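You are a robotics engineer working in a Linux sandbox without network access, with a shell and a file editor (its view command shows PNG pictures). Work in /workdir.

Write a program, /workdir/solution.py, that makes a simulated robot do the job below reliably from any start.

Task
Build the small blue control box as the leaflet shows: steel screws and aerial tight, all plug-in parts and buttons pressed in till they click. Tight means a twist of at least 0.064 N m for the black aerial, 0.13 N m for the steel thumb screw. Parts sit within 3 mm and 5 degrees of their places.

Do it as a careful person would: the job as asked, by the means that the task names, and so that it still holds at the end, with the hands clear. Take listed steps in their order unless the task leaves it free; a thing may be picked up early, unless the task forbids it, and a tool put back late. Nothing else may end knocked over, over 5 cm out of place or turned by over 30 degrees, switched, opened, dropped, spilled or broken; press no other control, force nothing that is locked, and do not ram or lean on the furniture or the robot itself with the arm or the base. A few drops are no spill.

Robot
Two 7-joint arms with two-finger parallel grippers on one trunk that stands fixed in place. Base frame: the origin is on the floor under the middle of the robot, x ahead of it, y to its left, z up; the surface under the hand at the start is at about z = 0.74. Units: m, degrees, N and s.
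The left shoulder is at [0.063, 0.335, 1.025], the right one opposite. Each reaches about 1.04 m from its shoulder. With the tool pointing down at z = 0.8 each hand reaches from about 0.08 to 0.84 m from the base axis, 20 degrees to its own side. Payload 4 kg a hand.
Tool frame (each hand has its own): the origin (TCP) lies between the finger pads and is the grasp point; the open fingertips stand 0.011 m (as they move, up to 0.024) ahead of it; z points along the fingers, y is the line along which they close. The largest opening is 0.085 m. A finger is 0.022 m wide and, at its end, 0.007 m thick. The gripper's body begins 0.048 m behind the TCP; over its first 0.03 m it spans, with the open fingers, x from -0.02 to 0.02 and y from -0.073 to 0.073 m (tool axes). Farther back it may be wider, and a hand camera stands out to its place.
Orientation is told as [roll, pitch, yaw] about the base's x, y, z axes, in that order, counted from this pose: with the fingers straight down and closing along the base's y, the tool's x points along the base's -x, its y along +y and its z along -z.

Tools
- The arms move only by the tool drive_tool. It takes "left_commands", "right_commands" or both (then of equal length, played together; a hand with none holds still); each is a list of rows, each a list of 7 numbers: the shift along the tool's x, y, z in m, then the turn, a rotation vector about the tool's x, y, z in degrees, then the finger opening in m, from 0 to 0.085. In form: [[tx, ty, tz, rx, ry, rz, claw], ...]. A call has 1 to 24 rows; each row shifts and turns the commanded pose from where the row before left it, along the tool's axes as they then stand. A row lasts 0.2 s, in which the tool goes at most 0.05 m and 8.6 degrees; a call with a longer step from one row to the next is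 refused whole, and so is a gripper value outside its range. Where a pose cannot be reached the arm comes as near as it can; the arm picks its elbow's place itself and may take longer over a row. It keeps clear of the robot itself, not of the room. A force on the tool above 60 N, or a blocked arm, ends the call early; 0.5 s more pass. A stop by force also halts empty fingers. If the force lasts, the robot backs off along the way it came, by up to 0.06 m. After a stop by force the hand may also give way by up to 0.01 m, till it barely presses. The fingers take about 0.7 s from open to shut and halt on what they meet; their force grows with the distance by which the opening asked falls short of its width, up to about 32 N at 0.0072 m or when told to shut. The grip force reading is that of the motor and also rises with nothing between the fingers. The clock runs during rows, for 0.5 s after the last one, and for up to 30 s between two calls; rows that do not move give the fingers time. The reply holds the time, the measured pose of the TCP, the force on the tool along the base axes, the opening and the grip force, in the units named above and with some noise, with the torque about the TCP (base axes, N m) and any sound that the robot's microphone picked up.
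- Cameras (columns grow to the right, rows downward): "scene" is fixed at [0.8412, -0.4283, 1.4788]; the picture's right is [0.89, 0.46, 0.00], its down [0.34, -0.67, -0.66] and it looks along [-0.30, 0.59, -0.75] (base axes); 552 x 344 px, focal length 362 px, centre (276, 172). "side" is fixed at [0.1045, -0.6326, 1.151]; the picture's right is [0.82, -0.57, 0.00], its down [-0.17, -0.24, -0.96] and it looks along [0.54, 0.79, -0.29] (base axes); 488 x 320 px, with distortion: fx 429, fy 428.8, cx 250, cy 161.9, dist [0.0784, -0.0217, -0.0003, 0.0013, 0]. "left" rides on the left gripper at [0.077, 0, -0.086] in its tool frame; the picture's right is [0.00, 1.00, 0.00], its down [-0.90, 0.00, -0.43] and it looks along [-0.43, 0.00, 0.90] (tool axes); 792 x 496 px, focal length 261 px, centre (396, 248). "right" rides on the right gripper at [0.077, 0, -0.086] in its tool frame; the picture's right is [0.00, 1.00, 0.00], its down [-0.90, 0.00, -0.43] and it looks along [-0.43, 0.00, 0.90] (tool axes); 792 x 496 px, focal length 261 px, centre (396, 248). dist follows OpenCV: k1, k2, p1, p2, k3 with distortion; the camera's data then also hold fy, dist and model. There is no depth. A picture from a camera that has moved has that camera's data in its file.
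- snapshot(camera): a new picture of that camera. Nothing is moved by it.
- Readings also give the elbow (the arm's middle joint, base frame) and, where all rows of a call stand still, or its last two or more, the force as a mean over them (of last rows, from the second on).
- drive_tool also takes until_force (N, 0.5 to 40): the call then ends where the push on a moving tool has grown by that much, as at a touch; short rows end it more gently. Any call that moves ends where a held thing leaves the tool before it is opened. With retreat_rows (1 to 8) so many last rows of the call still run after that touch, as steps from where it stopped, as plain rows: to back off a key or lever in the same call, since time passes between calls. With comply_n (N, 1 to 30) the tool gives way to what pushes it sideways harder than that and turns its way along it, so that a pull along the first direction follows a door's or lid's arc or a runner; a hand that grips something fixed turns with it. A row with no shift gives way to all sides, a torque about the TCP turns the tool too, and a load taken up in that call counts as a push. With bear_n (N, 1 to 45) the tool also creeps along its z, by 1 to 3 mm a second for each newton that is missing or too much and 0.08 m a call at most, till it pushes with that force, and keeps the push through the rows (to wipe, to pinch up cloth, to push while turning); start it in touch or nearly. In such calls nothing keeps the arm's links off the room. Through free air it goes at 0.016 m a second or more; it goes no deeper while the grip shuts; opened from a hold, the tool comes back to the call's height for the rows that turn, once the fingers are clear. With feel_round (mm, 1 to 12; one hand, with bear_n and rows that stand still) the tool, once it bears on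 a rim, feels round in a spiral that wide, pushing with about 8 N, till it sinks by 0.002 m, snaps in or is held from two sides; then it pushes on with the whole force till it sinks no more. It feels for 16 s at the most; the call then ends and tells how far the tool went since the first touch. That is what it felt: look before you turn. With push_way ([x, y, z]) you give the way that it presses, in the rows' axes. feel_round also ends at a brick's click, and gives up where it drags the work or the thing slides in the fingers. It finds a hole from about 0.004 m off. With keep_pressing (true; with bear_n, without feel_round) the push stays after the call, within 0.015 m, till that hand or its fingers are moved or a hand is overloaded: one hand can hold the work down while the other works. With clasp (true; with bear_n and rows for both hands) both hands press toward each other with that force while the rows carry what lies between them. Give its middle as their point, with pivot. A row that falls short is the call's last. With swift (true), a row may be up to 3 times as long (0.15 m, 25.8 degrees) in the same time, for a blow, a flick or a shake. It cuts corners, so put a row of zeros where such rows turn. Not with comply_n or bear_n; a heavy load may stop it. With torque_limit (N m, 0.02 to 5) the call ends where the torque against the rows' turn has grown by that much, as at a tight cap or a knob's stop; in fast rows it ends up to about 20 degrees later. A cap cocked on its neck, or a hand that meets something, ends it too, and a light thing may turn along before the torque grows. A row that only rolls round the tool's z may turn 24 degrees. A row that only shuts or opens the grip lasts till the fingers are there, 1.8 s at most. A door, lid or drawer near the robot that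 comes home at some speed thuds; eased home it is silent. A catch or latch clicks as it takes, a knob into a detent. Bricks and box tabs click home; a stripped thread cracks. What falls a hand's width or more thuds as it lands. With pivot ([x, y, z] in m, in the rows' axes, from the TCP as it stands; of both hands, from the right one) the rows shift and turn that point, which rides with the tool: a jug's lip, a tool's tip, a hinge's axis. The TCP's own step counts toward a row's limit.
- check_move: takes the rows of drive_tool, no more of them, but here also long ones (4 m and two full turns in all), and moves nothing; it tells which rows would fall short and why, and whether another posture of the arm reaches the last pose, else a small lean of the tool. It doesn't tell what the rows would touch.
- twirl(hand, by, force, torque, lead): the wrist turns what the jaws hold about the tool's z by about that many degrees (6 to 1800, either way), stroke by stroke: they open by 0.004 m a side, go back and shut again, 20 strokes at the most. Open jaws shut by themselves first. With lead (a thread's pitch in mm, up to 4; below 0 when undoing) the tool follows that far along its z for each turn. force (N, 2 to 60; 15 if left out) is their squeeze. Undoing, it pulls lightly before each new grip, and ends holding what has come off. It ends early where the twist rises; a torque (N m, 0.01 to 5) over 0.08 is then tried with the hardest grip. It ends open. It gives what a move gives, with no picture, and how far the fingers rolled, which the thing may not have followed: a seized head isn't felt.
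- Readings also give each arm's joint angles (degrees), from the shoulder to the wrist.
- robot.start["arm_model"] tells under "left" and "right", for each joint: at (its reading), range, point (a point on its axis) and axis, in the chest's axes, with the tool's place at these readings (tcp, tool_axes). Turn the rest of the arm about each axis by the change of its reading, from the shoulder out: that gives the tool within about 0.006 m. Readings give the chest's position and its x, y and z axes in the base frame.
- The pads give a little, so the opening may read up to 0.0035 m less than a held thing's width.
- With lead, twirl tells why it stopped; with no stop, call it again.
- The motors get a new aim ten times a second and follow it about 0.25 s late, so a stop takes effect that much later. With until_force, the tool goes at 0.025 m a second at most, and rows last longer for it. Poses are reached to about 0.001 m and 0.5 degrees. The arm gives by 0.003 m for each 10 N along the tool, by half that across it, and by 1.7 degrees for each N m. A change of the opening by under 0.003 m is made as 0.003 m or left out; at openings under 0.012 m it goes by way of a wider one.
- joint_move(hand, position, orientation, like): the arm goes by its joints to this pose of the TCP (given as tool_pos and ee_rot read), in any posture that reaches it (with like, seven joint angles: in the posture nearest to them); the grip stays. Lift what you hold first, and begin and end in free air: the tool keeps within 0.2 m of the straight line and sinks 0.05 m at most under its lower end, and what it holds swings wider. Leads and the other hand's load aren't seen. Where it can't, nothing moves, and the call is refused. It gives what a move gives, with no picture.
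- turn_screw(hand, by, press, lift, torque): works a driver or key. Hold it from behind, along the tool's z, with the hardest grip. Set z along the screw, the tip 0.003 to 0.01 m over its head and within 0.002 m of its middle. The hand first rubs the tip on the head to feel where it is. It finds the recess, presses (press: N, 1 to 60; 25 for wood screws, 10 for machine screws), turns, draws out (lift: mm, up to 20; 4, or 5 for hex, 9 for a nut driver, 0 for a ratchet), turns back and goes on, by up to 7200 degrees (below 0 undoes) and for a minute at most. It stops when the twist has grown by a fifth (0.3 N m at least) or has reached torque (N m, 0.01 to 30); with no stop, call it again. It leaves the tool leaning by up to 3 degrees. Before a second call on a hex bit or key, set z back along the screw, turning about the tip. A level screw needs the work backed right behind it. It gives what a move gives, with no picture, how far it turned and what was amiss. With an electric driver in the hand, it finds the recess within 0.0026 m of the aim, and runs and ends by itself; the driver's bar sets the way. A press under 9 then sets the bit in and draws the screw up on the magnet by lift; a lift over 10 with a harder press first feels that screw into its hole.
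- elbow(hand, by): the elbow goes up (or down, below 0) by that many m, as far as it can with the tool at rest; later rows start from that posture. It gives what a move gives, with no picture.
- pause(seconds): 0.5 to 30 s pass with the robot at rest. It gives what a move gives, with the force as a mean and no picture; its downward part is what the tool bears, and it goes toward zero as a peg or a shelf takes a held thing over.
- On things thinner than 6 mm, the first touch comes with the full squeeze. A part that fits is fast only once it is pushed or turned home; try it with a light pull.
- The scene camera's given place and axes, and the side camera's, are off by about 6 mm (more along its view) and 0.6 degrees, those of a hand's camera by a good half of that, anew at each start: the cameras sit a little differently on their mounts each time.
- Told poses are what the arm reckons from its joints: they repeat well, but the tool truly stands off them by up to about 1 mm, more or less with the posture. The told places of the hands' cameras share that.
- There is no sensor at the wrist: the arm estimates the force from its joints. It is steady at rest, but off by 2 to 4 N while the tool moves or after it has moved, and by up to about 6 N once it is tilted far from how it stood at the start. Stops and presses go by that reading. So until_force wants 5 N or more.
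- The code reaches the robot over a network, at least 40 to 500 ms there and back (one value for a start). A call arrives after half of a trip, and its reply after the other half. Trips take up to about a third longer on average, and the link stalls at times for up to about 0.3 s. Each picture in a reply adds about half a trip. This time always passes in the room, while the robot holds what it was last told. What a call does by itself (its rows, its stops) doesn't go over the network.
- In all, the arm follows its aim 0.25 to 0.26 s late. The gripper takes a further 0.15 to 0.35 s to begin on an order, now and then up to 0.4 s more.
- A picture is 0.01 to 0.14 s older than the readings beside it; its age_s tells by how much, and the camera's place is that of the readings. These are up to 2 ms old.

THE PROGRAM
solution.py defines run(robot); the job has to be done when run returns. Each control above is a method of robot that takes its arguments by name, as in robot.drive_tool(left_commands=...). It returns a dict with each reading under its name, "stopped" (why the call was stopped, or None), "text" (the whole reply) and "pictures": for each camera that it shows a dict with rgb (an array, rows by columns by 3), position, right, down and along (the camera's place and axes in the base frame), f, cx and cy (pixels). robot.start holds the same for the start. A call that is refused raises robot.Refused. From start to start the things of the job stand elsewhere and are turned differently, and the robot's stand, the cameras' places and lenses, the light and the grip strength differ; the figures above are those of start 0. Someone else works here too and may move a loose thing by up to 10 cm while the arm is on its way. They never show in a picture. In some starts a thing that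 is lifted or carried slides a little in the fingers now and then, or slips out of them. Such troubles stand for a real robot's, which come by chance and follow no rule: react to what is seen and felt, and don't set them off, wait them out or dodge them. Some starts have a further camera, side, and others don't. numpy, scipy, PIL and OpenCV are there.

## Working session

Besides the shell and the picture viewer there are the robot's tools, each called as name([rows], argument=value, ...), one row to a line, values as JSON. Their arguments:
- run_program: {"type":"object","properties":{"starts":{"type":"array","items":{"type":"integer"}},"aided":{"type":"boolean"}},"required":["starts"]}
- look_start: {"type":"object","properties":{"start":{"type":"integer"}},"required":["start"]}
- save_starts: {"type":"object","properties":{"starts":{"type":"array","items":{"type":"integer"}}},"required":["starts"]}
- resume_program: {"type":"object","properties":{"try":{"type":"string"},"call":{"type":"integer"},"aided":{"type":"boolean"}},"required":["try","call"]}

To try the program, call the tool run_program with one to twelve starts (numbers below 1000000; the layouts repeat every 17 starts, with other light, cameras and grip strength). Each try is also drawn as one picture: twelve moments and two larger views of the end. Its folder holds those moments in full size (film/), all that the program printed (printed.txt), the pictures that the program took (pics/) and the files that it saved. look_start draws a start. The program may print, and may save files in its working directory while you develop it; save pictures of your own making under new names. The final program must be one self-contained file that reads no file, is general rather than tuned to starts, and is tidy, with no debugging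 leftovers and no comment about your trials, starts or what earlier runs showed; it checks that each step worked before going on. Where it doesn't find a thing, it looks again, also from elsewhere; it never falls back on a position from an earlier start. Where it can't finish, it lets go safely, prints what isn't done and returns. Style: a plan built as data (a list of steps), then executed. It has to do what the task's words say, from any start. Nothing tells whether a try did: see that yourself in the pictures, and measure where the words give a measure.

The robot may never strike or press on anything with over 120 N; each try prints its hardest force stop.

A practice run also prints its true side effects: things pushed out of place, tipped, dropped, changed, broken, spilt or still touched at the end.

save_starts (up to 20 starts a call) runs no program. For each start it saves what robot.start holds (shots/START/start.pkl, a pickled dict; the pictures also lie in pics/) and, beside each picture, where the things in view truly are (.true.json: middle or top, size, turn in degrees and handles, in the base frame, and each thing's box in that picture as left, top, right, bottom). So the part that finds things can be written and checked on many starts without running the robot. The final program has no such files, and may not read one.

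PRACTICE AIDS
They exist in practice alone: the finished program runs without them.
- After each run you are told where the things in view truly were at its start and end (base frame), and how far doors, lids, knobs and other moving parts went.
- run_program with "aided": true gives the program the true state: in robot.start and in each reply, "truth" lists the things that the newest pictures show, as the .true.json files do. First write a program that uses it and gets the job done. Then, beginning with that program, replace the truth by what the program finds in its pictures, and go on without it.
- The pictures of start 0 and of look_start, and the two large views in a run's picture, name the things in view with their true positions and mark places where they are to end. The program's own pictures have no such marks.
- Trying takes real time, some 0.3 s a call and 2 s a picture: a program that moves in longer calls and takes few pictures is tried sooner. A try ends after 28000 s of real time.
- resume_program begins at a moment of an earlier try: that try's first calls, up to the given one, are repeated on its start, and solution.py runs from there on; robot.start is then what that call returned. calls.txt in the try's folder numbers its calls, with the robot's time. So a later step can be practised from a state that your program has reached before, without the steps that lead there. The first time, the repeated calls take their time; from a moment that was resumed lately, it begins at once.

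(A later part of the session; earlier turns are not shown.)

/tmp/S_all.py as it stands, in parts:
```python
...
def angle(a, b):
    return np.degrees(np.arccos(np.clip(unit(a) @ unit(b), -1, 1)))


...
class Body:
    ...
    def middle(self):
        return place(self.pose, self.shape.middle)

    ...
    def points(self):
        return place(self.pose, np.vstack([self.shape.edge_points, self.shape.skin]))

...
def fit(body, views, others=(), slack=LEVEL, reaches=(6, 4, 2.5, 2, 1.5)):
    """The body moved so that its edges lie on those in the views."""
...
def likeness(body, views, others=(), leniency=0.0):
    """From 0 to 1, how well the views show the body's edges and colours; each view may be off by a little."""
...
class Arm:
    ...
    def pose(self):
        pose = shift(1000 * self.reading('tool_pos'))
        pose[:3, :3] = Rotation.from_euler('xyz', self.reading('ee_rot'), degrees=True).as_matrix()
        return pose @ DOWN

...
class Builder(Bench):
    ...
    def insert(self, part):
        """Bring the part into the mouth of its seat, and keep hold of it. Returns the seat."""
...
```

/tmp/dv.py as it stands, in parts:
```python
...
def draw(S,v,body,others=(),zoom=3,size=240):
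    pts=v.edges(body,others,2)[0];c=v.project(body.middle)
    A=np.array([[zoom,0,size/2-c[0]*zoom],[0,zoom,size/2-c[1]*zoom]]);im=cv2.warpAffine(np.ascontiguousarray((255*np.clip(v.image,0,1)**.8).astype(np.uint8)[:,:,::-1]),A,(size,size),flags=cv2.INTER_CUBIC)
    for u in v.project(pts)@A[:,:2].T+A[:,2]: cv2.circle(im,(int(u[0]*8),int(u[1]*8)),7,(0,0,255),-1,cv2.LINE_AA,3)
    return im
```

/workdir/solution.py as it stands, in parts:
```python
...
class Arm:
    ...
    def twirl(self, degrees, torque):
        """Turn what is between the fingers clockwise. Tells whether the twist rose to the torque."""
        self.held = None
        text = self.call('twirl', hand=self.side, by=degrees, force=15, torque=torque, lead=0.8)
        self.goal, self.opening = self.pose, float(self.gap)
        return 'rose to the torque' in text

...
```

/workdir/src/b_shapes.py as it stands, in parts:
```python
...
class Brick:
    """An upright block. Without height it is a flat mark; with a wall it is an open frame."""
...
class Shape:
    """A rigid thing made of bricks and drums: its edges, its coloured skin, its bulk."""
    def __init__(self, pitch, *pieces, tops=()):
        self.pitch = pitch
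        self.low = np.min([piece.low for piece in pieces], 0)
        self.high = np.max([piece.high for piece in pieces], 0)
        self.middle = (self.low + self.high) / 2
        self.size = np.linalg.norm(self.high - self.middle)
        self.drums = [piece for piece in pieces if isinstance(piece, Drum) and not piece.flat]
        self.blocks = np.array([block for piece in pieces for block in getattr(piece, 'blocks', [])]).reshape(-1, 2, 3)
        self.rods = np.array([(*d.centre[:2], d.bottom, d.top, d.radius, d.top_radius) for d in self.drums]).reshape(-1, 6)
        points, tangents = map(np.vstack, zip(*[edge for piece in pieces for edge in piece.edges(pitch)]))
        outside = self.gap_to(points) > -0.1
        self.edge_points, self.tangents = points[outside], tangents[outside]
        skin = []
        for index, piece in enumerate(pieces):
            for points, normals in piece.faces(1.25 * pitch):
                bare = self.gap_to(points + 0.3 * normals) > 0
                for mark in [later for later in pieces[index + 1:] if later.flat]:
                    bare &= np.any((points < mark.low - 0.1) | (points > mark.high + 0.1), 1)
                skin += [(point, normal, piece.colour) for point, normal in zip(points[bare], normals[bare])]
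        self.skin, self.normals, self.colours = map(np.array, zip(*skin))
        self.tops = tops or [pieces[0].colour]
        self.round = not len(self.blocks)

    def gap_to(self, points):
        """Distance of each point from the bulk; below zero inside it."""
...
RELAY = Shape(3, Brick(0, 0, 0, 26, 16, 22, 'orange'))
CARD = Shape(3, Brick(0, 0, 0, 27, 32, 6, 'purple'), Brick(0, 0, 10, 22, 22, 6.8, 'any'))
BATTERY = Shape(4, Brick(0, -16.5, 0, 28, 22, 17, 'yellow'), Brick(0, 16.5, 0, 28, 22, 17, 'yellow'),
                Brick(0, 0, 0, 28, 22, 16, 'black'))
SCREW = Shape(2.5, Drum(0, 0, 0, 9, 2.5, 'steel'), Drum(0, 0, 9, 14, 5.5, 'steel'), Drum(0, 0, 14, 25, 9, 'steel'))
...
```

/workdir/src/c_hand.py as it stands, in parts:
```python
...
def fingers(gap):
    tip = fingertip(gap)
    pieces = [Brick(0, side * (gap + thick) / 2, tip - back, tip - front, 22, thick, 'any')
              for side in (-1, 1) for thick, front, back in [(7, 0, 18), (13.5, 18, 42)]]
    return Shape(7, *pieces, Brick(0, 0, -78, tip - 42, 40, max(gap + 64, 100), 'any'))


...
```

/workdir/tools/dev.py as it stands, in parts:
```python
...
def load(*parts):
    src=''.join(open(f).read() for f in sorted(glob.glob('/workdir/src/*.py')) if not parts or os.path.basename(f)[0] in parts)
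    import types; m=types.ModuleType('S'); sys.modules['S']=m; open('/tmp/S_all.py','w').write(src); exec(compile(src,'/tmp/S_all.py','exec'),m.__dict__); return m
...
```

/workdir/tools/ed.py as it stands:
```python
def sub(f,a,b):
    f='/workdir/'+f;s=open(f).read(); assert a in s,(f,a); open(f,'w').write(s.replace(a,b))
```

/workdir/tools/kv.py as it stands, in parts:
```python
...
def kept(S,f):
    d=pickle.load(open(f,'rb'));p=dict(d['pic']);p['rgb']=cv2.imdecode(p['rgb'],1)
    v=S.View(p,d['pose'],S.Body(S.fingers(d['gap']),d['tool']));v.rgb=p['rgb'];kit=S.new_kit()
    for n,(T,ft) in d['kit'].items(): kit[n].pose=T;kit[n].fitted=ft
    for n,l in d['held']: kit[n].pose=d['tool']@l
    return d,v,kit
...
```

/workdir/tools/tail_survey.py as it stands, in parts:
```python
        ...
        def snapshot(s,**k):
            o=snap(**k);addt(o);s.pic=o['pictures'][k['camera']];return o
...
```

```bash
cd /workdir && grep -n twirl runs/023_start17/calls.txt | head -5 | cut -c1-160; grep -rh "twirl" runs/01[0-6]*/printed.txt | cut -c1-260 | head -30; cat > /tmp/x.py <<'E'
import numpy as np
def run(robot):
    def st(tag):
        o=robot.snapshot(camera='scene');t=o['truth'];t=t['things'] if isinstance(t,dict) else t
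        print(tag,[(x['name'][-5:],x['yaw'],round(x['centre'][2]*1e3,1)) for x in t if x['name'] in('blue control box','blue box lid') or 'screw' in x['name'] and x['centre'][2]>.77])
    st('before')
    for kw in (dict(by=50,force=15,torque=.2),dict(by=50,force=60,torque=.2),dict(by=50,force=60,torque=.2),dict(by=100,force=15,torque=.2)):
        o=robot.twirl(hand='left',lead=.8,**kw)
        print(kw,o['left_ft_torque'],[l for l in o['text'].splitlines() if l.startswith(('fingers','strokes','stopped','heard'))]);st('')
E
cp /tmp/x.py solution.py
```

```text
180:180 382.5 s twirl
181:181 453.8 s twirl
182:182 501.7 s twirl
183:183 509.4 s twirl
184:184 517.3 s twirl
twirl t 229.9 [ 0.6463 -0.0077  0.8204] [-0.2 -0.1 92.1] F [ 0.1 -0.5 -0.1] T [0.18, -0.02, -0.1] gap 0.0275 0.0 q7 51.1 ['fingers rolled: 720.0', 'strokes: 5']
twirl t 289.6 [ 0.6463 -0.0078  0.8188] [-1.2  0.1 91.4] F [ 2.3  0.3 -1.5] T [0.12, 0.33, -0.17] gap 0.0275 0.1 q7 52.9 ['fingers rolled: 720.0', 'strokes: 6']
twirl t 348.4 [ 0.646  -0.0087  0.8183] [-1.7  0.3 91.5] F [ 1.3 -0.2 -0.2] T [0.16, 0.1, -0.02] gap 0.0275 0.0 q7 53.0 ['fingers rolled: 720.0', 'strokes: 6']
twirl t 360.0 [ 0.6457 -0.01    0.8178] [-0.8  0.3 64.9] F [ 1.7  0.1 -0.2] T [0.14, 0.22, -0.09] gap 0.0275 0.1 q7 78.2 ['fingers rolled: 11.0', 'strokes: 2', 'stopped: the twist at the wrist rose to the torque asked for']
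twirl0.05 t 360.1 [ 0.646  -0.0104  0.818 ] [-0.8  0.7 90.4] F [ 1.1  0.5 -0.3] T [0.13, 0.2, -0.04] gap 0.0275 0.1 q7 54.4 ['fingers rolled: 2.0', 'strokes: 2', 'stopped: the twist at the wrist rose to the torque asked for']
twirl0.1 t 372.2 [ 0.646  -0.0102  0.8181] [-0.9  0.7 76.6] F [0.1 0.2 0.3] T [0.13, 0.08, 0.04] gap 0.0275 0.1 q7 67.4 ['fingers rolled: 2.0', 'strokes: 2', 'stopped: the twist at the wrist rose to the torque asked for']
twirl0.14 t 384.5 [ 0.646  -0.01    0.8181] [-0.9  0.7 70.8] F [ 0.8  0.6 -1.4] T [0.0, 0.06, -0.01] gap 0.0275 0.0 q7 72.8 ['fingers rolled: 2.0', 'strokes: 2', 'stopped: the twist at the wrist rose to the torque asked for']
twirl0.18 t 396.6 [ 0.6458 -0.01    0.8182] [-0.8  0.8 63.7] F [ 1.   0.2 -0.4] T [0.03, 0.19, -0.02] gap 0.0275 0.2 q7 79.5 ['fingers rolled: 2.0', 'strokes: 2', 'stopped: the twist at the wrist rose to the torque asked for']
twirl0.22 t 408.6 [ 0.6459 -0.0096  0.8185] [-0.7  0.8 57.8] F [ 0.6  0.1 -1.8] T [0.08, 0.07, -0.08] gap 0.0275 0.0 q7 85.1 ['fingers rolled: 2.0', 'strokes: 2', 'stopped: the twist at the wrist rose to the torque asked for']
twirl0.3 t 426.1 [ 0.6416 -0.0116  0.8191] [-1.1  0.3 -1.9] F [ 0.2  0.9 -1.6] T [0.05, 0.08, -0.04] gap 0.0275 0.1 q7 140.6 ['fingers rolled: 120.0', 'strokes: 2']
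twirl0.4 t 451.1 [ 0.6366 -0.0152  0.8165] [-0.6  1.1 58.5] F [ 0.6  0.4 -0.7] T [0.03, 0.16, 0.09] gap 0.0 25.6 q7 83.8 ['fingers rolled: 60.0', 'strokes: 1', 'stopped: the grip shut on nothing']
twirl0.6 t 453.7 [ 0.6366 -0.0153  0.8165] [-0.6  1.1 58.5] F [ 0.6  0.3 -0.9] T [0.02, 0.18, 0.09] gap 0.0 26.1 q7 83.8 ['fingers rolled: 0.0', 'strokes: 0', 'stopped: the jaws are shut, and hold nothing']
twirl t 536.7 [0.6357 0.1179 0.8243] [-0.2 -0.4 90.9] F [ 1.1  1.  -0.8] T [-0.07, 0.2, -0.03] gap 0.0235 0.2 q7 55.5 ['fingers rolled: 720.0', 'strokes: 5']
twirl t 576.3 [0.6356 0.1184 0.8239] [ -0.7  -0.1 170.8] F [ 2.4  0.5 -1.3] T [0.05, 0.35, 0.02] gap 0.0232 0.0 q7 -12.1 ['fingers rolled: 338.0', 'strokes: 5', 'stopped: the twist at the wrist rose to the torque asked for']
twirl0.06 t 588.2 [0.6356 0.1184 0.824 ] [ -0.8  -0.1 167.8] F [ 1.3 -0.2 -1.4] T [0.08, 0.15, -0.1] gap 0.022 0.1 q7 -9.6 ['fingers rolled: 2.0', 'strokes: 2', 'stopped: the twist at the wrist rose to the torque asked for']
twirl0.09 t 600.3 [0.6355 0.1184 0.824 ] [ -0.9  -0.1 162.4] F [ 0.9  0.7 -0.7] T [0.0, 0.04, -0.03] gap 0.022 0.1 q7 -5.0 ['fingers rolled: 2.0', 'strokes: 2', 'stopped: the twist at the wrist rose to the torque asked for']
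twirl0.12 t 612.5 [0.6356 0.1183 0.8241] [ -1.    0.  152.1] F [ 1.   0.6 -1.4] T [-0.03, 0.15, -0.05] gap 0.022 0.0 q7 3.9 ['fingers rolled: 2.0', 'strokes: 2', 'stopped: the twist at the wrist rose to the torque asked for']
twirl0.15 t 624.1 [0.6359 0.1178 0.8241] [ -0.9   0.1 149. ] F [ 0.6  0.4 -1.2] T [0.03, 0.16, -0.03] gap 0.022 0.0 q7 6.7 ['fingers rolled: 2.0', 'strokes: 2', 'stopped: the twist at the wrist rose to the torque asked for']
twirl0.18 t 636.1 [0.6358 0.1176 0.8243] [ -0.8   0.3 145.7] F [ 0.6  0.5 -1.7] T [-0.05, 0.03, -0.06] gap 0.022 0.0 q7 9.6 ['fingers rolled: 2.0', 'strokes: 2', 'stopped: the twist at the wrist rose to the torque asked for']
twirl0.21 t 647.7 [0.6361 0.1175 0.8241] [ -0.6   0.6 143.2] F [ 0.6  0.1 -1. ] T [0.17, 0.06, -0.04] gap 0.022 0.1 q7 11.9 ['fingers rolled: 2.0', 'strokes: 2', 'stopped: the twist at the wrist rose to the torque asked for']
twirl0.06 t 605.8 [0.6353 0.1179 0.8259] [ -0.9  -0.1 167.5] F [ 0.8  1.1 -0.7] T [-0.12, 0.13, -0.03] gap 0.022 0.1 q7 -9.5 ['fingers rolled: 2.0', 'strokes: 2', 'stopped: the twist at the wrist rose to the torque asked for']
twirl0.09 t 617.6 [0.6346 0.118  0.8263] [ -1.2  -0.1 162.3] F [ 0.7  0.2 -0.1] T [0.07, 0.09, -0.07] gap 0.022 0.0 q7 -5.2 ['fingers rolled: 2.0', 'strokes: 2', 'stopped: the twist at the wrist rose to the torque asked for']
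twirl0.12 t 629.4 [0.6341 0.1187 0.8283] [ -0.4  -0.1 154.1] F [-0.2  0.8 -1.3] T [-0.06, -0.04, 0.05] gap 0.0197 0.0 q7 2.5 ['fingers rolled: 2.0', 'strokes: 2', 'stopped: the twist at the wrist rose to the torque asked for']
twirl0.15 t 641.2 [0.634  0.1189 0.8289] [ -0.5   0.  147.2] F [ 0.2  0.4 -1.2] T [0.11, 0.15, -0.07] gap 0.0197 0.1 q7 8.5 ['fingers rolled: 2.0', 'strokes: 2', 'stopped: the twist at the wrist rose to the torque asked for']
twirl0.18 t 653.9 [0.6342 0.1196 0.8292] [ -0.4   0.1 127. ] F [ 1.4  0.1 -0.3] T [0.12, 0.35, -0.03] gap 0.0197 0.1 q7 26.2 ['fingers rolled: 17.0', 'strokes: 2', 'stopped: the twist at the wrist rose to the torque asked for']
twirl0.21 t 668.4 [0.635  0.1206 0.8296] [-0.4 -0.2 96.3] F [ 0.4  1.6 -0.7] T [-0.14, 0.11, 0.01] gap 0.0197 0.1 q7 53.1 ['fingers rolled: 21.0', 'strokes: 2', 'stopped: the twist at the wrist rose to the torque asked for']
twirl0.25 t 675.5 [0.6374 0.1222 0.8294] [-0.5 -0.5 56. ] F [ 0.  -0.2 -1.2] T [0.27, 0.01, -0.07] gap 0.0197 0.1 q7 88.7 ['fingers rolled: 40.0', 'strokes: 1']
twirl0.3 t 683.9 [0.6392 0.12   0.829 ] [ 0.  -0.7 16.3] F [ 1.2  0.1 -0.4] T [-0.05, 0.16, -0.03] gap 0.0191 0.0 q7 125.2 ['fingers rolled: 40.0', 'strokes: 1']
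twirl0.4 t 690.7 [0.6388 0.1169 0.8289] [  0.2  -0.4 -23.6] F [ 1.2  0.6 -0.7] T [0.07, 0.21, -0.06] gap 0.0197 0.1 q7 162.0 ['fingers rolled: 40.0', 'strokes: 1']
twirl t 448.3 [0.553  0.1257 0.8119] [ -0.1   0.1 141.4] F [ 0.1 -0.6 -0.8] T [0.2, -0.01, 0.01] gap 0.0 25.8 q7 0.2 ['fingers rolled: 310.0', 'strokes: 2', 'stopped: the grip shut on nothing']
```

```bash
cd /workdir && sed -i 's/for kw in (.*):/for kw in (dict(by=50,force=15,torque=.1),dict(by=50,force=15,torque=.14),dict(by=50,force=15,torque=.16),dict(by=50,force=15,torque=.18),dict(by=50,force=60,torque=.18),dict(by=50,force=60,torque=.2),dict(by=100,force=15,torque=.2)):/' solution.py && cat solution.py | grep "for kw"
```

```text
    for kw in (dict(by=50,force=15,torque=.1),dict(by=50,force=15,torque=.14),dict(by=50,force=15,torque=.16),dict(by=50,force=15,torque=.18),dict(by=50,force=60,torque=.18),dict(by=50,force=60,torque=.2),dict(by=100,force=15,torque=.2)):
```

resume_program(try="023_start17", call=182, aided=true)

```text
start 17: the program ran to its end; ended at 588 s after 15 calls; force stops 0; side effects: none; picture: runs/024_start17/film.png
truly, at the start (base frame, m): blue control box middle [0.6, 0.059, 0.762], turned -88.0 degrees; circuit board middle [0.435, 0.255, 0.75], turned 138.0 degrees; blue box lid middle [0.622, -0.136, 0.756], turned -91.0 degrees; orange relay middle [0.408, 0.013, 0.753], turned -117.0 degrees; radio card middle [0.694, 0.285, 0.759], turned -95.0 degrees; battery pack middle [0.455, 0.112, 0.754], turned -77.0 degrees; steel thumb screw middle [0.522, 0.33, 0.752], turned -149.0 degrees; steel thumb screw middle [0.633, 0.369, 0.752], turned 15.0 degrees; marker tile middle [0.737, 0.082, 0.747], turned -90.0 degrees; green run button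 middle [0.515, -0.066, 0.747], turned -106.0 degrees; white home button middle [0.695, -0.023, 0.747], turned -151.0 degrees; black grip button middle [0.459, 0.172, 0.747], turned -23.0 degrees; red stop mushroom middle [0.495, 0.016, 0.754], turned -73.0 degrees; black aerial middle [0.729, 0.199, 0.791], turned -95.0 degrees; board rest middle [0.53, 0.225, 0.746], turned -90.0 degrees; brass pinion middle [0.525, -0.345, 0.75], turned -90.0 degrees
truly, at the end (base frame, m): blue control box middle [0.601, 0.058, 0.762], turned -91.0 degrees; circuit board middle [0.597, 0.042, 0.762], turned -91.0 degrees; blue box lid middle [0.601, 0.057, 0.794], turned -91.0 degrees; orange relay middle [0.588, 0.017, 0.77], turned -91.0 degrees; radio card middle [0.622, 0.046, 0.769], turned -91.0 degrees; battery pack middle [0.608, 0.11, 0.76], turned -90.0 degrees; steel thumb screw middle [0.644, -0.012, 0.79], turned 147.0 degrees; steel thumb screw middle [0.633, 0.369, 0.752], turned 15.0 degrees; marker tile middle [0.737, 0.082, 0.747], turned -90.0 degrees; green run button middle [0.515, -0.066, 0.747], turned -106.0 degrees; white home button middle [0.695, -0.023, 0.747], turned -151.0 degrees; black grip button middle [0.459, 0.172, 0.747], turned -23.0 degrees; red stop mushroom middle [0.495, 0.016, 0.754], turned -73.0 degrees; black aerial middle [0.729, 0.199, 0.791], turned -95.0 degrees; control box leaflet middle [0.888, 0.062, 0.873], turned -87.0 degrees; board rest middle [0.53, 0.225, 0.746], turned -90.0 degrees
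before [('l box', -90.0, 762.0), ('x lid', -90.0, 794.0), ('screw', 179.0, 790.0)]
{'by': 50, 'force': 15, 'torque': 0.1} [-0.12, -0.08, 0.02] ['fingers rolled: 2.0', 'strokes: 2', 'stopped: the twist at the wrist rose to the torque asked for']
 [('l box', -90.0, 762.0), ('x lid', -90.0, 794.0), ('screw', 163.0, 790.0)]
{'by': 50, 'force': 15, 'torque': 0.14} [-0.09, -0.05, 0.02] ['fingers rolled: 2.0', 'strokes: 2', 'stopped: the twist at the wrist rose to the torque asked for']
 [('l box', -90.0, 762.0), ('x lid', -90.0, 794.0), ('screw', 156.0, 790.0)]
{'by': 50, 'force': 15, 'torque': 0.16} [-0.13, 0.07, 0.12] ['fingers rolled: 16.0', 'strokes: 2', 'stopped: the twist at the wrist rose to the torque asked for']
 [('l box', -90.0, 762.0), ('x lid', -90.0, 794.0), ('screw', 155.0, 790.0)]
{'by': 50, 'force': 15, 'torque': 0.18} [-0.02, -0.06, -0.07] ['fingers rolled: 50.0', 'strokes: 1']
 [('l box', -90.0, 762.0), ('x lid', -90.0, 794.0), ('screw', 153.0, 790.0)]
{'by': 50, 'force': 60, 'torque': 0.18} [-0.1, -0.17, 0.06] ['fingers rolled: 50.0', 'strokes: 1']
 [('l box', -90.0, 762.0), ('x lid', -91.0, 794.0), ('screw', 151.0, 790.0)]
{'by': 50, 'force': 60, 'torque': 0.2} [-0.22, 0.16, 0.0] ['fingers rolled: 50.0', 'strokes: 2']
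 [('l box', -90.0, 762.0), ('x lid', -91.0, 794.0), ('screw', 150.0, 790.0)]
{'by': 100, 'force': 15, 'torque': 0.2} [-0.21, 0.05, 0.08] ['fingers rolled: 100.0', 'strokes: 2']
 [('l box', -91.0, 762.0), ('x lid', -91.0, 794.0), ('screw', 147.0, 790.0)]
```

```bash
cd /workdir && cat > tools/inhand.py <<'E'
import sys; sys.path.insert(0,'/workdir/tools')
from kv import *
S=load()
for f in sorted(glob.glob(f'runs/{sys.argv[1]}/v*.pkl')):
    if 'survey' in f: continue
    d=pickle.load(open(f,'rb'))
    if not d['held']: continue
    d,v,kit=kept(S,f);n=d['held'][0][0];t=kit[n]
    if len(sys.argv)>2 and sys.argv[2] not in n: continue
    k='screw' if 'screw' in n else n.split()[0];c=[x for x in d['truth'] if NAMES.get(x['name'])==k]
    if not c: continue
    x=min(c,key=lambda x:np.linalg.norm(np.array(x['centre'])*1e3-t.middle));R=v.hand.pose[:3,:3];o=[]
    for sl in([0]*6,[3,3,3,5,5,3]):
        b=S.fit(t,[v],[],np.array(sl,float),(8,5,3,2,1.5));e=np.r_[b.middle[:2]-np.array(x['centre'][:2])*1e3,b.points[:,2].min()-x['foot_top_z'][0]*1e3]
        o.append(f'{S.likeness(b,[v],[],.5):.2f} e{(e@R).round(1)} tilt {S.angle(b.pose[:3,2],S.Z):.1f}')
    print(f[9:21],n[:7].ljust(7),' | '.join(o),'true',x['tilt'])
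E
python3 tools/inhand.py '023*' | sed 's/  */ /g'; grep -h "finger_force" -r runs/023_start17/calls.txt | head -2
```

```text
start17/v052 board 0.55 e[ 0.2 -0.3 -1. ] tilt 0.1 | 0.57 e[ 0.1 -0.1 -0.2] tilt 1.1 true 1
start17/v055 board 0.57 e[ 0.5 -0.9 -0.6] tilt 0.1 | 0.59 e[ 0.5 -0.6 0.7] tilt 1.5 true 1
start17/v075 relay 0.67 e[-0.8 0.3 -0.3] tilt 0.2 | 0.72 e[-0.1 0.3 -1.4] tilt 1.5 true 0
start17/v078 relay 0.68 e[-0.8 0.1 -0.5] tilt 0.3 | 0.71 e[-0.1 0.1 -1.6] tilt 1.1 true 0
start17/v099 card 0.62 e[-1.6 -0.2 0.4] tilt 0.3 | 0.77 e[-1.2 -0.1 0.5] tilt 2.4 true 0
start17/v102 card 0.60 e[-1. -0.2 -0.2] tilt 0.3 | 0.61 e[ 0.8 -0.3 1.1] tilt 5.2 true 0
start17/v123 battery 0.64 e[-1.2 0.4 0.5] tilt 0.2 | 0.80 e[-2.8 0.4 3.8] tilt 1.4 true 0
start17/v126 battery 0.64 e[-1.5 0.1 1.4] tilt 0.1 | 0.82 e[-2.8 0.1 4.4] tilt 1.4 true 0
start17/v148 lid 0.67 e[ 0.4 0.5 -2.5] tilt 0.2 | 0.74 e[-0.1 0.1 -0.9] tilt 0.2 true 0
start17/v151 lid 0.72 e[ 0.4 -0.1 -1.9] tilt 0.3 | 0.74 e[ 0.2 -0.3 -0.6] tilt 0.6 true 1
start17/v173 first s 0.65 e[-0.5 0.4 0.7] tilt 0.1 | 0.67 e[-0.7 0.3 0.8] tilt 0.9 true 1
start17/v176 first s 0.71 e[-0.9 -0.2 0.2] tilt 0.1 | 0.72 e[-1.3 -0.2 1. ] tilt 0.6 true 1
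start17/v241 first s 0.52 e[-0.5 0.5 0.3] tilt 0.2 | 0.62 e[-1.3 0.5 1.2] tilt 3.6 true 1
start17/v244 first s 0.43 e[-0.7 1. -0.7] tilt 0.1 | 0.48 e[-1.4 1. 0.3] tilt 1.9 true 2
start21/v119 board 0.67 e[-0.5 0.1 -0.5] tilt 0.2 | 0.68 e[-0.5 -0. -0.2] tilt 0.8 true 1
start21/v122 board 0.63 e[ 0.3 -0.5 -0.1] tilt 0.4 | 0.65 e[ 0.2 -0.4 0.5] tilt 1.6 true 0
start21/v141 relay 0.48 e[-0.3 0.3 0.3] tilt 0.1 | 0.67 e[ 0.9 0.2 -0.7] tilt 2.4 true 0
start21/v144 relay 0.52 e[ 0.6 -0.1 -1.6] tilt 0.1 | 0.68 e[ 0.8 0.1 -1. ] tilt 2.0 true 0
start21/v165 card 0.48 e[-0.7 0.4 -0.2] tilt 0.1 | 0.56 e[-1.6 0.4 0.8] tilt 1.3 true 0
start21/v168 card 0.49 e[-1. 0.1 -0.5] tilt 0.1 | 0.55 e[-1.4 0.1 -0. ] tilt 1.2 true 0
start21/v189 battery 0.66 e[-1.2 0.2 -0.3] tilt 0.3 | 0.80 e[-2.3 0.2 1.9] tilt 1.1 true 0
start21/v192 battery 0.65 e[-1.7 0.9 0.2] tilt 0.2 | 0.82 e[-2.8 0.9 2.1] tilt 1.5 true 0
start21/v265 lid 0.62 e[ 0.2 -0.7 0.2] tilt 0.2 | 0.62 e[ 0. -0.6 0.6] tilt 0.2 true 0
start21/v309 lid 0.62 e[-0.5 -0.6 -0.5] tilt 0.2 | 0.62 e[-0.6 -0.6 -0.1] tilt 0.2 true 0
start21/v353 lid 0.28 e[ 1.5 0. -6. ] tilt 0.1 | 0.73 e[-0.2 0. -0.3] tilt 0.9 true 1
start21/v397 lid 0.49 e[ 1. -0.3 -5. ] tilt 0.1 | 0.64 e[-0.4 -0. 0. ] tilt 1.1 true 1
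start26/v053 board 0.75 e[-0.2 -0.7 -0.9] tilt 0.1 | 0.76 e[ 0.2 -0.5 -1.8] tilt 0.6 true 0
start26/v056 board 0.73 e[-0.7 -0.5 -1.2] tilt 0.1 | 0.75 e[-0.6 -0.2 -1.2] tilt 1.0 true 0
start31/v052 board 0.62 e[ 0.6 0. -1.7] tilt 0.2 | 0.64 e[ 0.6 0.2 -1.1] tilt 1.1 true 1
start31/v055 board 0.57 e[-0. 0.2 -1.3] tilt 0.4 | 0.58 e[0. 0.3 0.4] tilt 2.6 true 0
start31/v074 relay 0.57 e[-1.4 0.1 -0. ] tilt 0.1 | 0.67 e[-1.1 0. -0.5] tilt 1.7 true 0
start31/v077 relay 0.55 e[-1.7 0.2 0.2] tilt 0.1 | 0.59 e[-1.4 0.3 -0.1] tilt 1.3 true 0
start31/v101 card 0.62 e[-0.9 -0.6 0. ] tilt 0.1 | 0.67 e[ 0.3 -0.6 -1.9] tilt 1.1 true 0
start31/v104 card 0.61 e[-1.2 -0.7 1. ] tilt 0.1 | 0.70 e[-0.2 -0.7 0.1] tilt 2.2 true 0
start31/v125 battery 0.76 e[-1.5 0.9 -0.5] tilt 0.1 | 0.84 e[-2.2 0.7 1.1] tilt 1.4 true 0
start31/v128 battery 0.57 e[-0.1 0.8 0.3] tilt 0.4 | 0.72 e[-0.6 0.8 3.1] tilt 3.0 true 0
start31/v149 lid 0.70 e[-0.2 -0.2 -0.4] tilt 0.1 | 0.70 e[-0.2 -0.2 -0.2] tilt 0.3 true 0
start31/v193 lid 0.71 e[ 0.4 0.2 -0.9] tilt 0.2 | 0.72 e[ 0.4 0.2 -0.7] tilt 0.4 true 0
start31/v277 lid 0.71 e[-0. 0.8 -1.1] tilt 0.2 | 0.72 e[ 0. 0.8 -1. ] tilt 0.6 true 1
start31/v321 lid 0.71 e[ 0. 0.2 -1.2] tilt 0.1 | 0.72 e[ 0. 0.2 -1. ] tilt 0.5 true 0
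```

```bash
cd /workdir && cat > /tmp/c.py <<'E'
import sys; sys.path.insert(0,'/workdir/tools')
from kv import *
S=load();ims=[]
for f in ('17/v123','21/v189','31/v125','21/v141','31/v074','21/v165'):
    d,v,kit=kept(S,glob.glob(f'runs/023_start{f}*.pkl')[0]);t=kit[d['held'][0][0]]
    ims.append(draw(S,v,t,zoom=2.6 if t.name=='battery' else 4,size=480))
cv2.imwrite('view/a.png',np.vstack([np.hstack(ims[:3]),np.hstack(ims[3:])]))
print([ (x['name'],x['size']) for x in d['truth'] if x['name'] in NAMES])
E
python3 /tmp/c.py
```

```text
[('blue control box', [0.16, 0.11, 0.044]), ('circuit board', [0.082, 0.07, 0.02]), ('blue box lid', [0.16, 0.11, 0.032]), ('orange relay', [0.016, 0.022, 0.026]), ('radio card', [0.032, 0.006, 0.027]), ('battery pack', [0.022, 0.05, 0.028]), ('steel thumb screw', [0.018, 0.018, 0.025]), ('steel thumb screw', [0.018, 0.018, 0.025]), ('marker tile', [0.026, 0.026, 0.015]), ('green run button', [0.022, 0.022, 0.015]), ('white home button', [0.022, 0.022, 0.015]), ('black grip button', [0.022, 0.022, 0.015]), ('red stop mushroom', [0.038, 0.038, 0.028]), ('black aerial', [0.015, 0.015, 0.075]), ('board rest', [0.058, 0.07, 0.012])]
```

View /workdir/view/a.png

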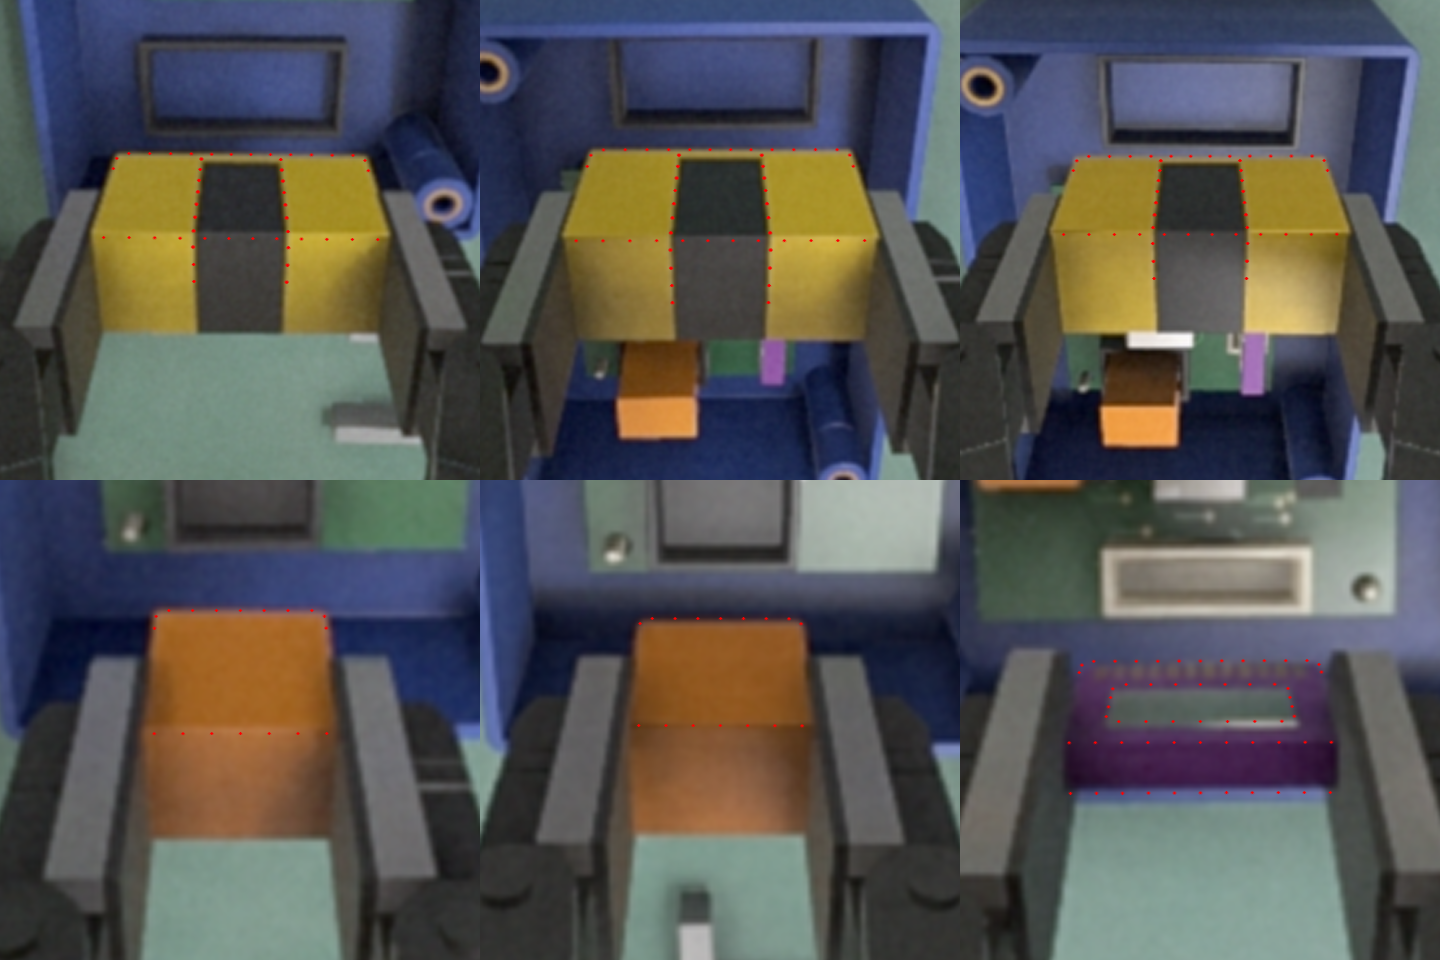

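```bash
cd /workdir && python3 - <<'E'
import sys; sys.path.insert(0,'/workdir/tools')
from ed import sub
sub('src/c_hand.py','''    return Shape(7, *pieces, Brick(0, 0, -78, tip - 42, 40, max(gap + 64, 100), 'any'))''',
'''    inner, outer = min(gap / 2, 26), max(gap / 2 + 32, 50)
    pieces += [Brick(0, side * (inner + outer) / 2, -48, tip - 42, 40, outer - inner, 'any') for side in (-1, 1)]
    return Shape(7, *pieces, Brick(0, 0, -78, -48, 40, 2 * outer, 'any'))''')
sub('src/b_shapes.py','''BATTERY = Shape(4, Brick(0, -16.5, 0, 28, 22, 17, 'yellow'), Brick(0, 16.5, 0, 28, 22, 17, 'yellow'),
                Brick(0, 0, 0, 28, 22, 16, 'black'))''','''BATTERY = Shape(4, Brick(0, 0, 0, 28, 22, 50, 'yellow'), Brick(0, 0, 3, 28.2, 22.4, 15.2, 'black'))''')
sub('src/b_shapes.py',"Brick(0, 0, 10, 22, 22, 6.8, 'any')","Brick(0, 0, 11, 22, 22, 6.8, 'any')")
sub('src/b_shapes.py',"self.gap_to(points + 0.3 * normals) > 0","self.gap_to(points + 0.1 * normals) > 0")
E
python3 tools/inhand.py '023*' | sed 's/  */ /g' | grep -v "lid\|board"
```

```text
start17/v075 relay 0.61 e[-0.8 0.3 -0.3] tilt 0.2 | 0.68 e[-2.2 0.3 1.9] tilt 0.3 true 0
start17/v078 relay 0.66 e[-0.8 0.1 -0.5] tilt 0.3 | 0.67 e[-1. 0.1 -0.2] tilt 0.8 true 0
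start17/v099 card 0.68 e[-1.6 -0.2 0.4] tilt 0.3 | 0.84 e[-1.9 -0.2 1.6] tilt 2.1 true 0
start17/v102 card 0.59 e[-1. -0.2 -0.2] tilt 0.3 | 0.63 e[ 1. -0.4 0.8] tilt 5.1 true 0
start17/v123 battery 0.61 e[-1.2 0.4 0.5] tilt 0.2 | 0.77 e[-1.7 0.4 2.3] tilt 1.8 true 0
start17/v126 battery 0.65 e[-1.5 0.1 1.4] tilt 0.1 | 0.83 e[-0.9 0.1 1.6] tilt 2.3 true 0
start17/v173 first s 0.58 e[-0.5 0.4 0.7] tilt 0.1 | 0.70 e[-2.7 0.2 4.1] tilt 0.8 true 1
start17/v176 first s 0.60 e[-0.9 -0.2 0.2] tilt 0.1 | 0.74 e[-2.8 -0.3 3.5] tilt 1.0 true 1
start17/v241 first s 0.47 e[-0.5 0.5 0.3] tilt 0.2 | 0.64 e[-2.4 0.5 3. ] tilt 3.2 true 1
start17/v244 first s 0.44 e[-0.7 1. -0.7] tilt 0.1 | 0.55 e[-2. 0.9 1.5] tilt 2.3 true 2
start21/v141 relay 0.54 e[-0.3 0.3 0.3] tilt 0.1 | 0.68 e[-0.9 0.3 1.9] tilt 1.5 true 0
start21/v144 relay 0.55 e[ 0.6 -0.1 -1.6] tilt 0.1 | 0.71 e[ 0. -0.1 0. ] tilt 1.5 true 0
start21/v165 card 0.55 e[-0.7 0.4 -0.2] tilt 0.1 | 0.61 e[-1.4 0.4 0.5] tilt 1.3 true 0
start21/v168 card 0.56 e[-1. 0.1 -0.5] tilt 0.1 | 0.59 e[-1.4 0.1 -0. ] tilt 1.2 true 0
start21/v189 battery 0.60 e[-1.2 0.2 -0.3] tilt 0.3 | 0.71 e[-1.3 0.2 0.4] tilt 1.5 true 0
start21/v192 battery 0.56 e[-1.7 0.9 0.2] tilt 0.2 | 0.71 e[-0.8 0.9 -0.8] tilt 2.4 true 0
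start31/v074 relay 0.65 e[-1.4 0.1 -0. ] tilt 0.1 | 0.73 e[-1.8 0.1 0.5] tilt 1.3 true 0
start31/v077 relay 0.64 e[-1.7 0.2 0.2] tilt 0.1 | 0.65 e[-1.3 0.2 -0.2] tilt 1.1 true 0
start31/v101 card 0.63 e[-0.9 -0.6 0. ] tilt 0.1 | 0.75 e[ 0.3 -0.6 -0.8] tilt 2.7 true 0
start31/v104 card 0.64 e[-1.2 -0.7 1. ] tilt 0.1 | 0.79 e[-0.4 -0.7 0.6] tilt 2.7 true 0
start31/v125 battery 0.67 e[-1.5 0.9 -0.5] tilt 0.1 | 0.72 e[-1.5 0.9 0. ] tilt 1.5 true 0
start31/v128 battery 0.61 e[-0.1 0.8 0.3] tilt 0.4 | 0.67 e[ 2. 0.7 -1.9] tilt 1.4 true 0
```

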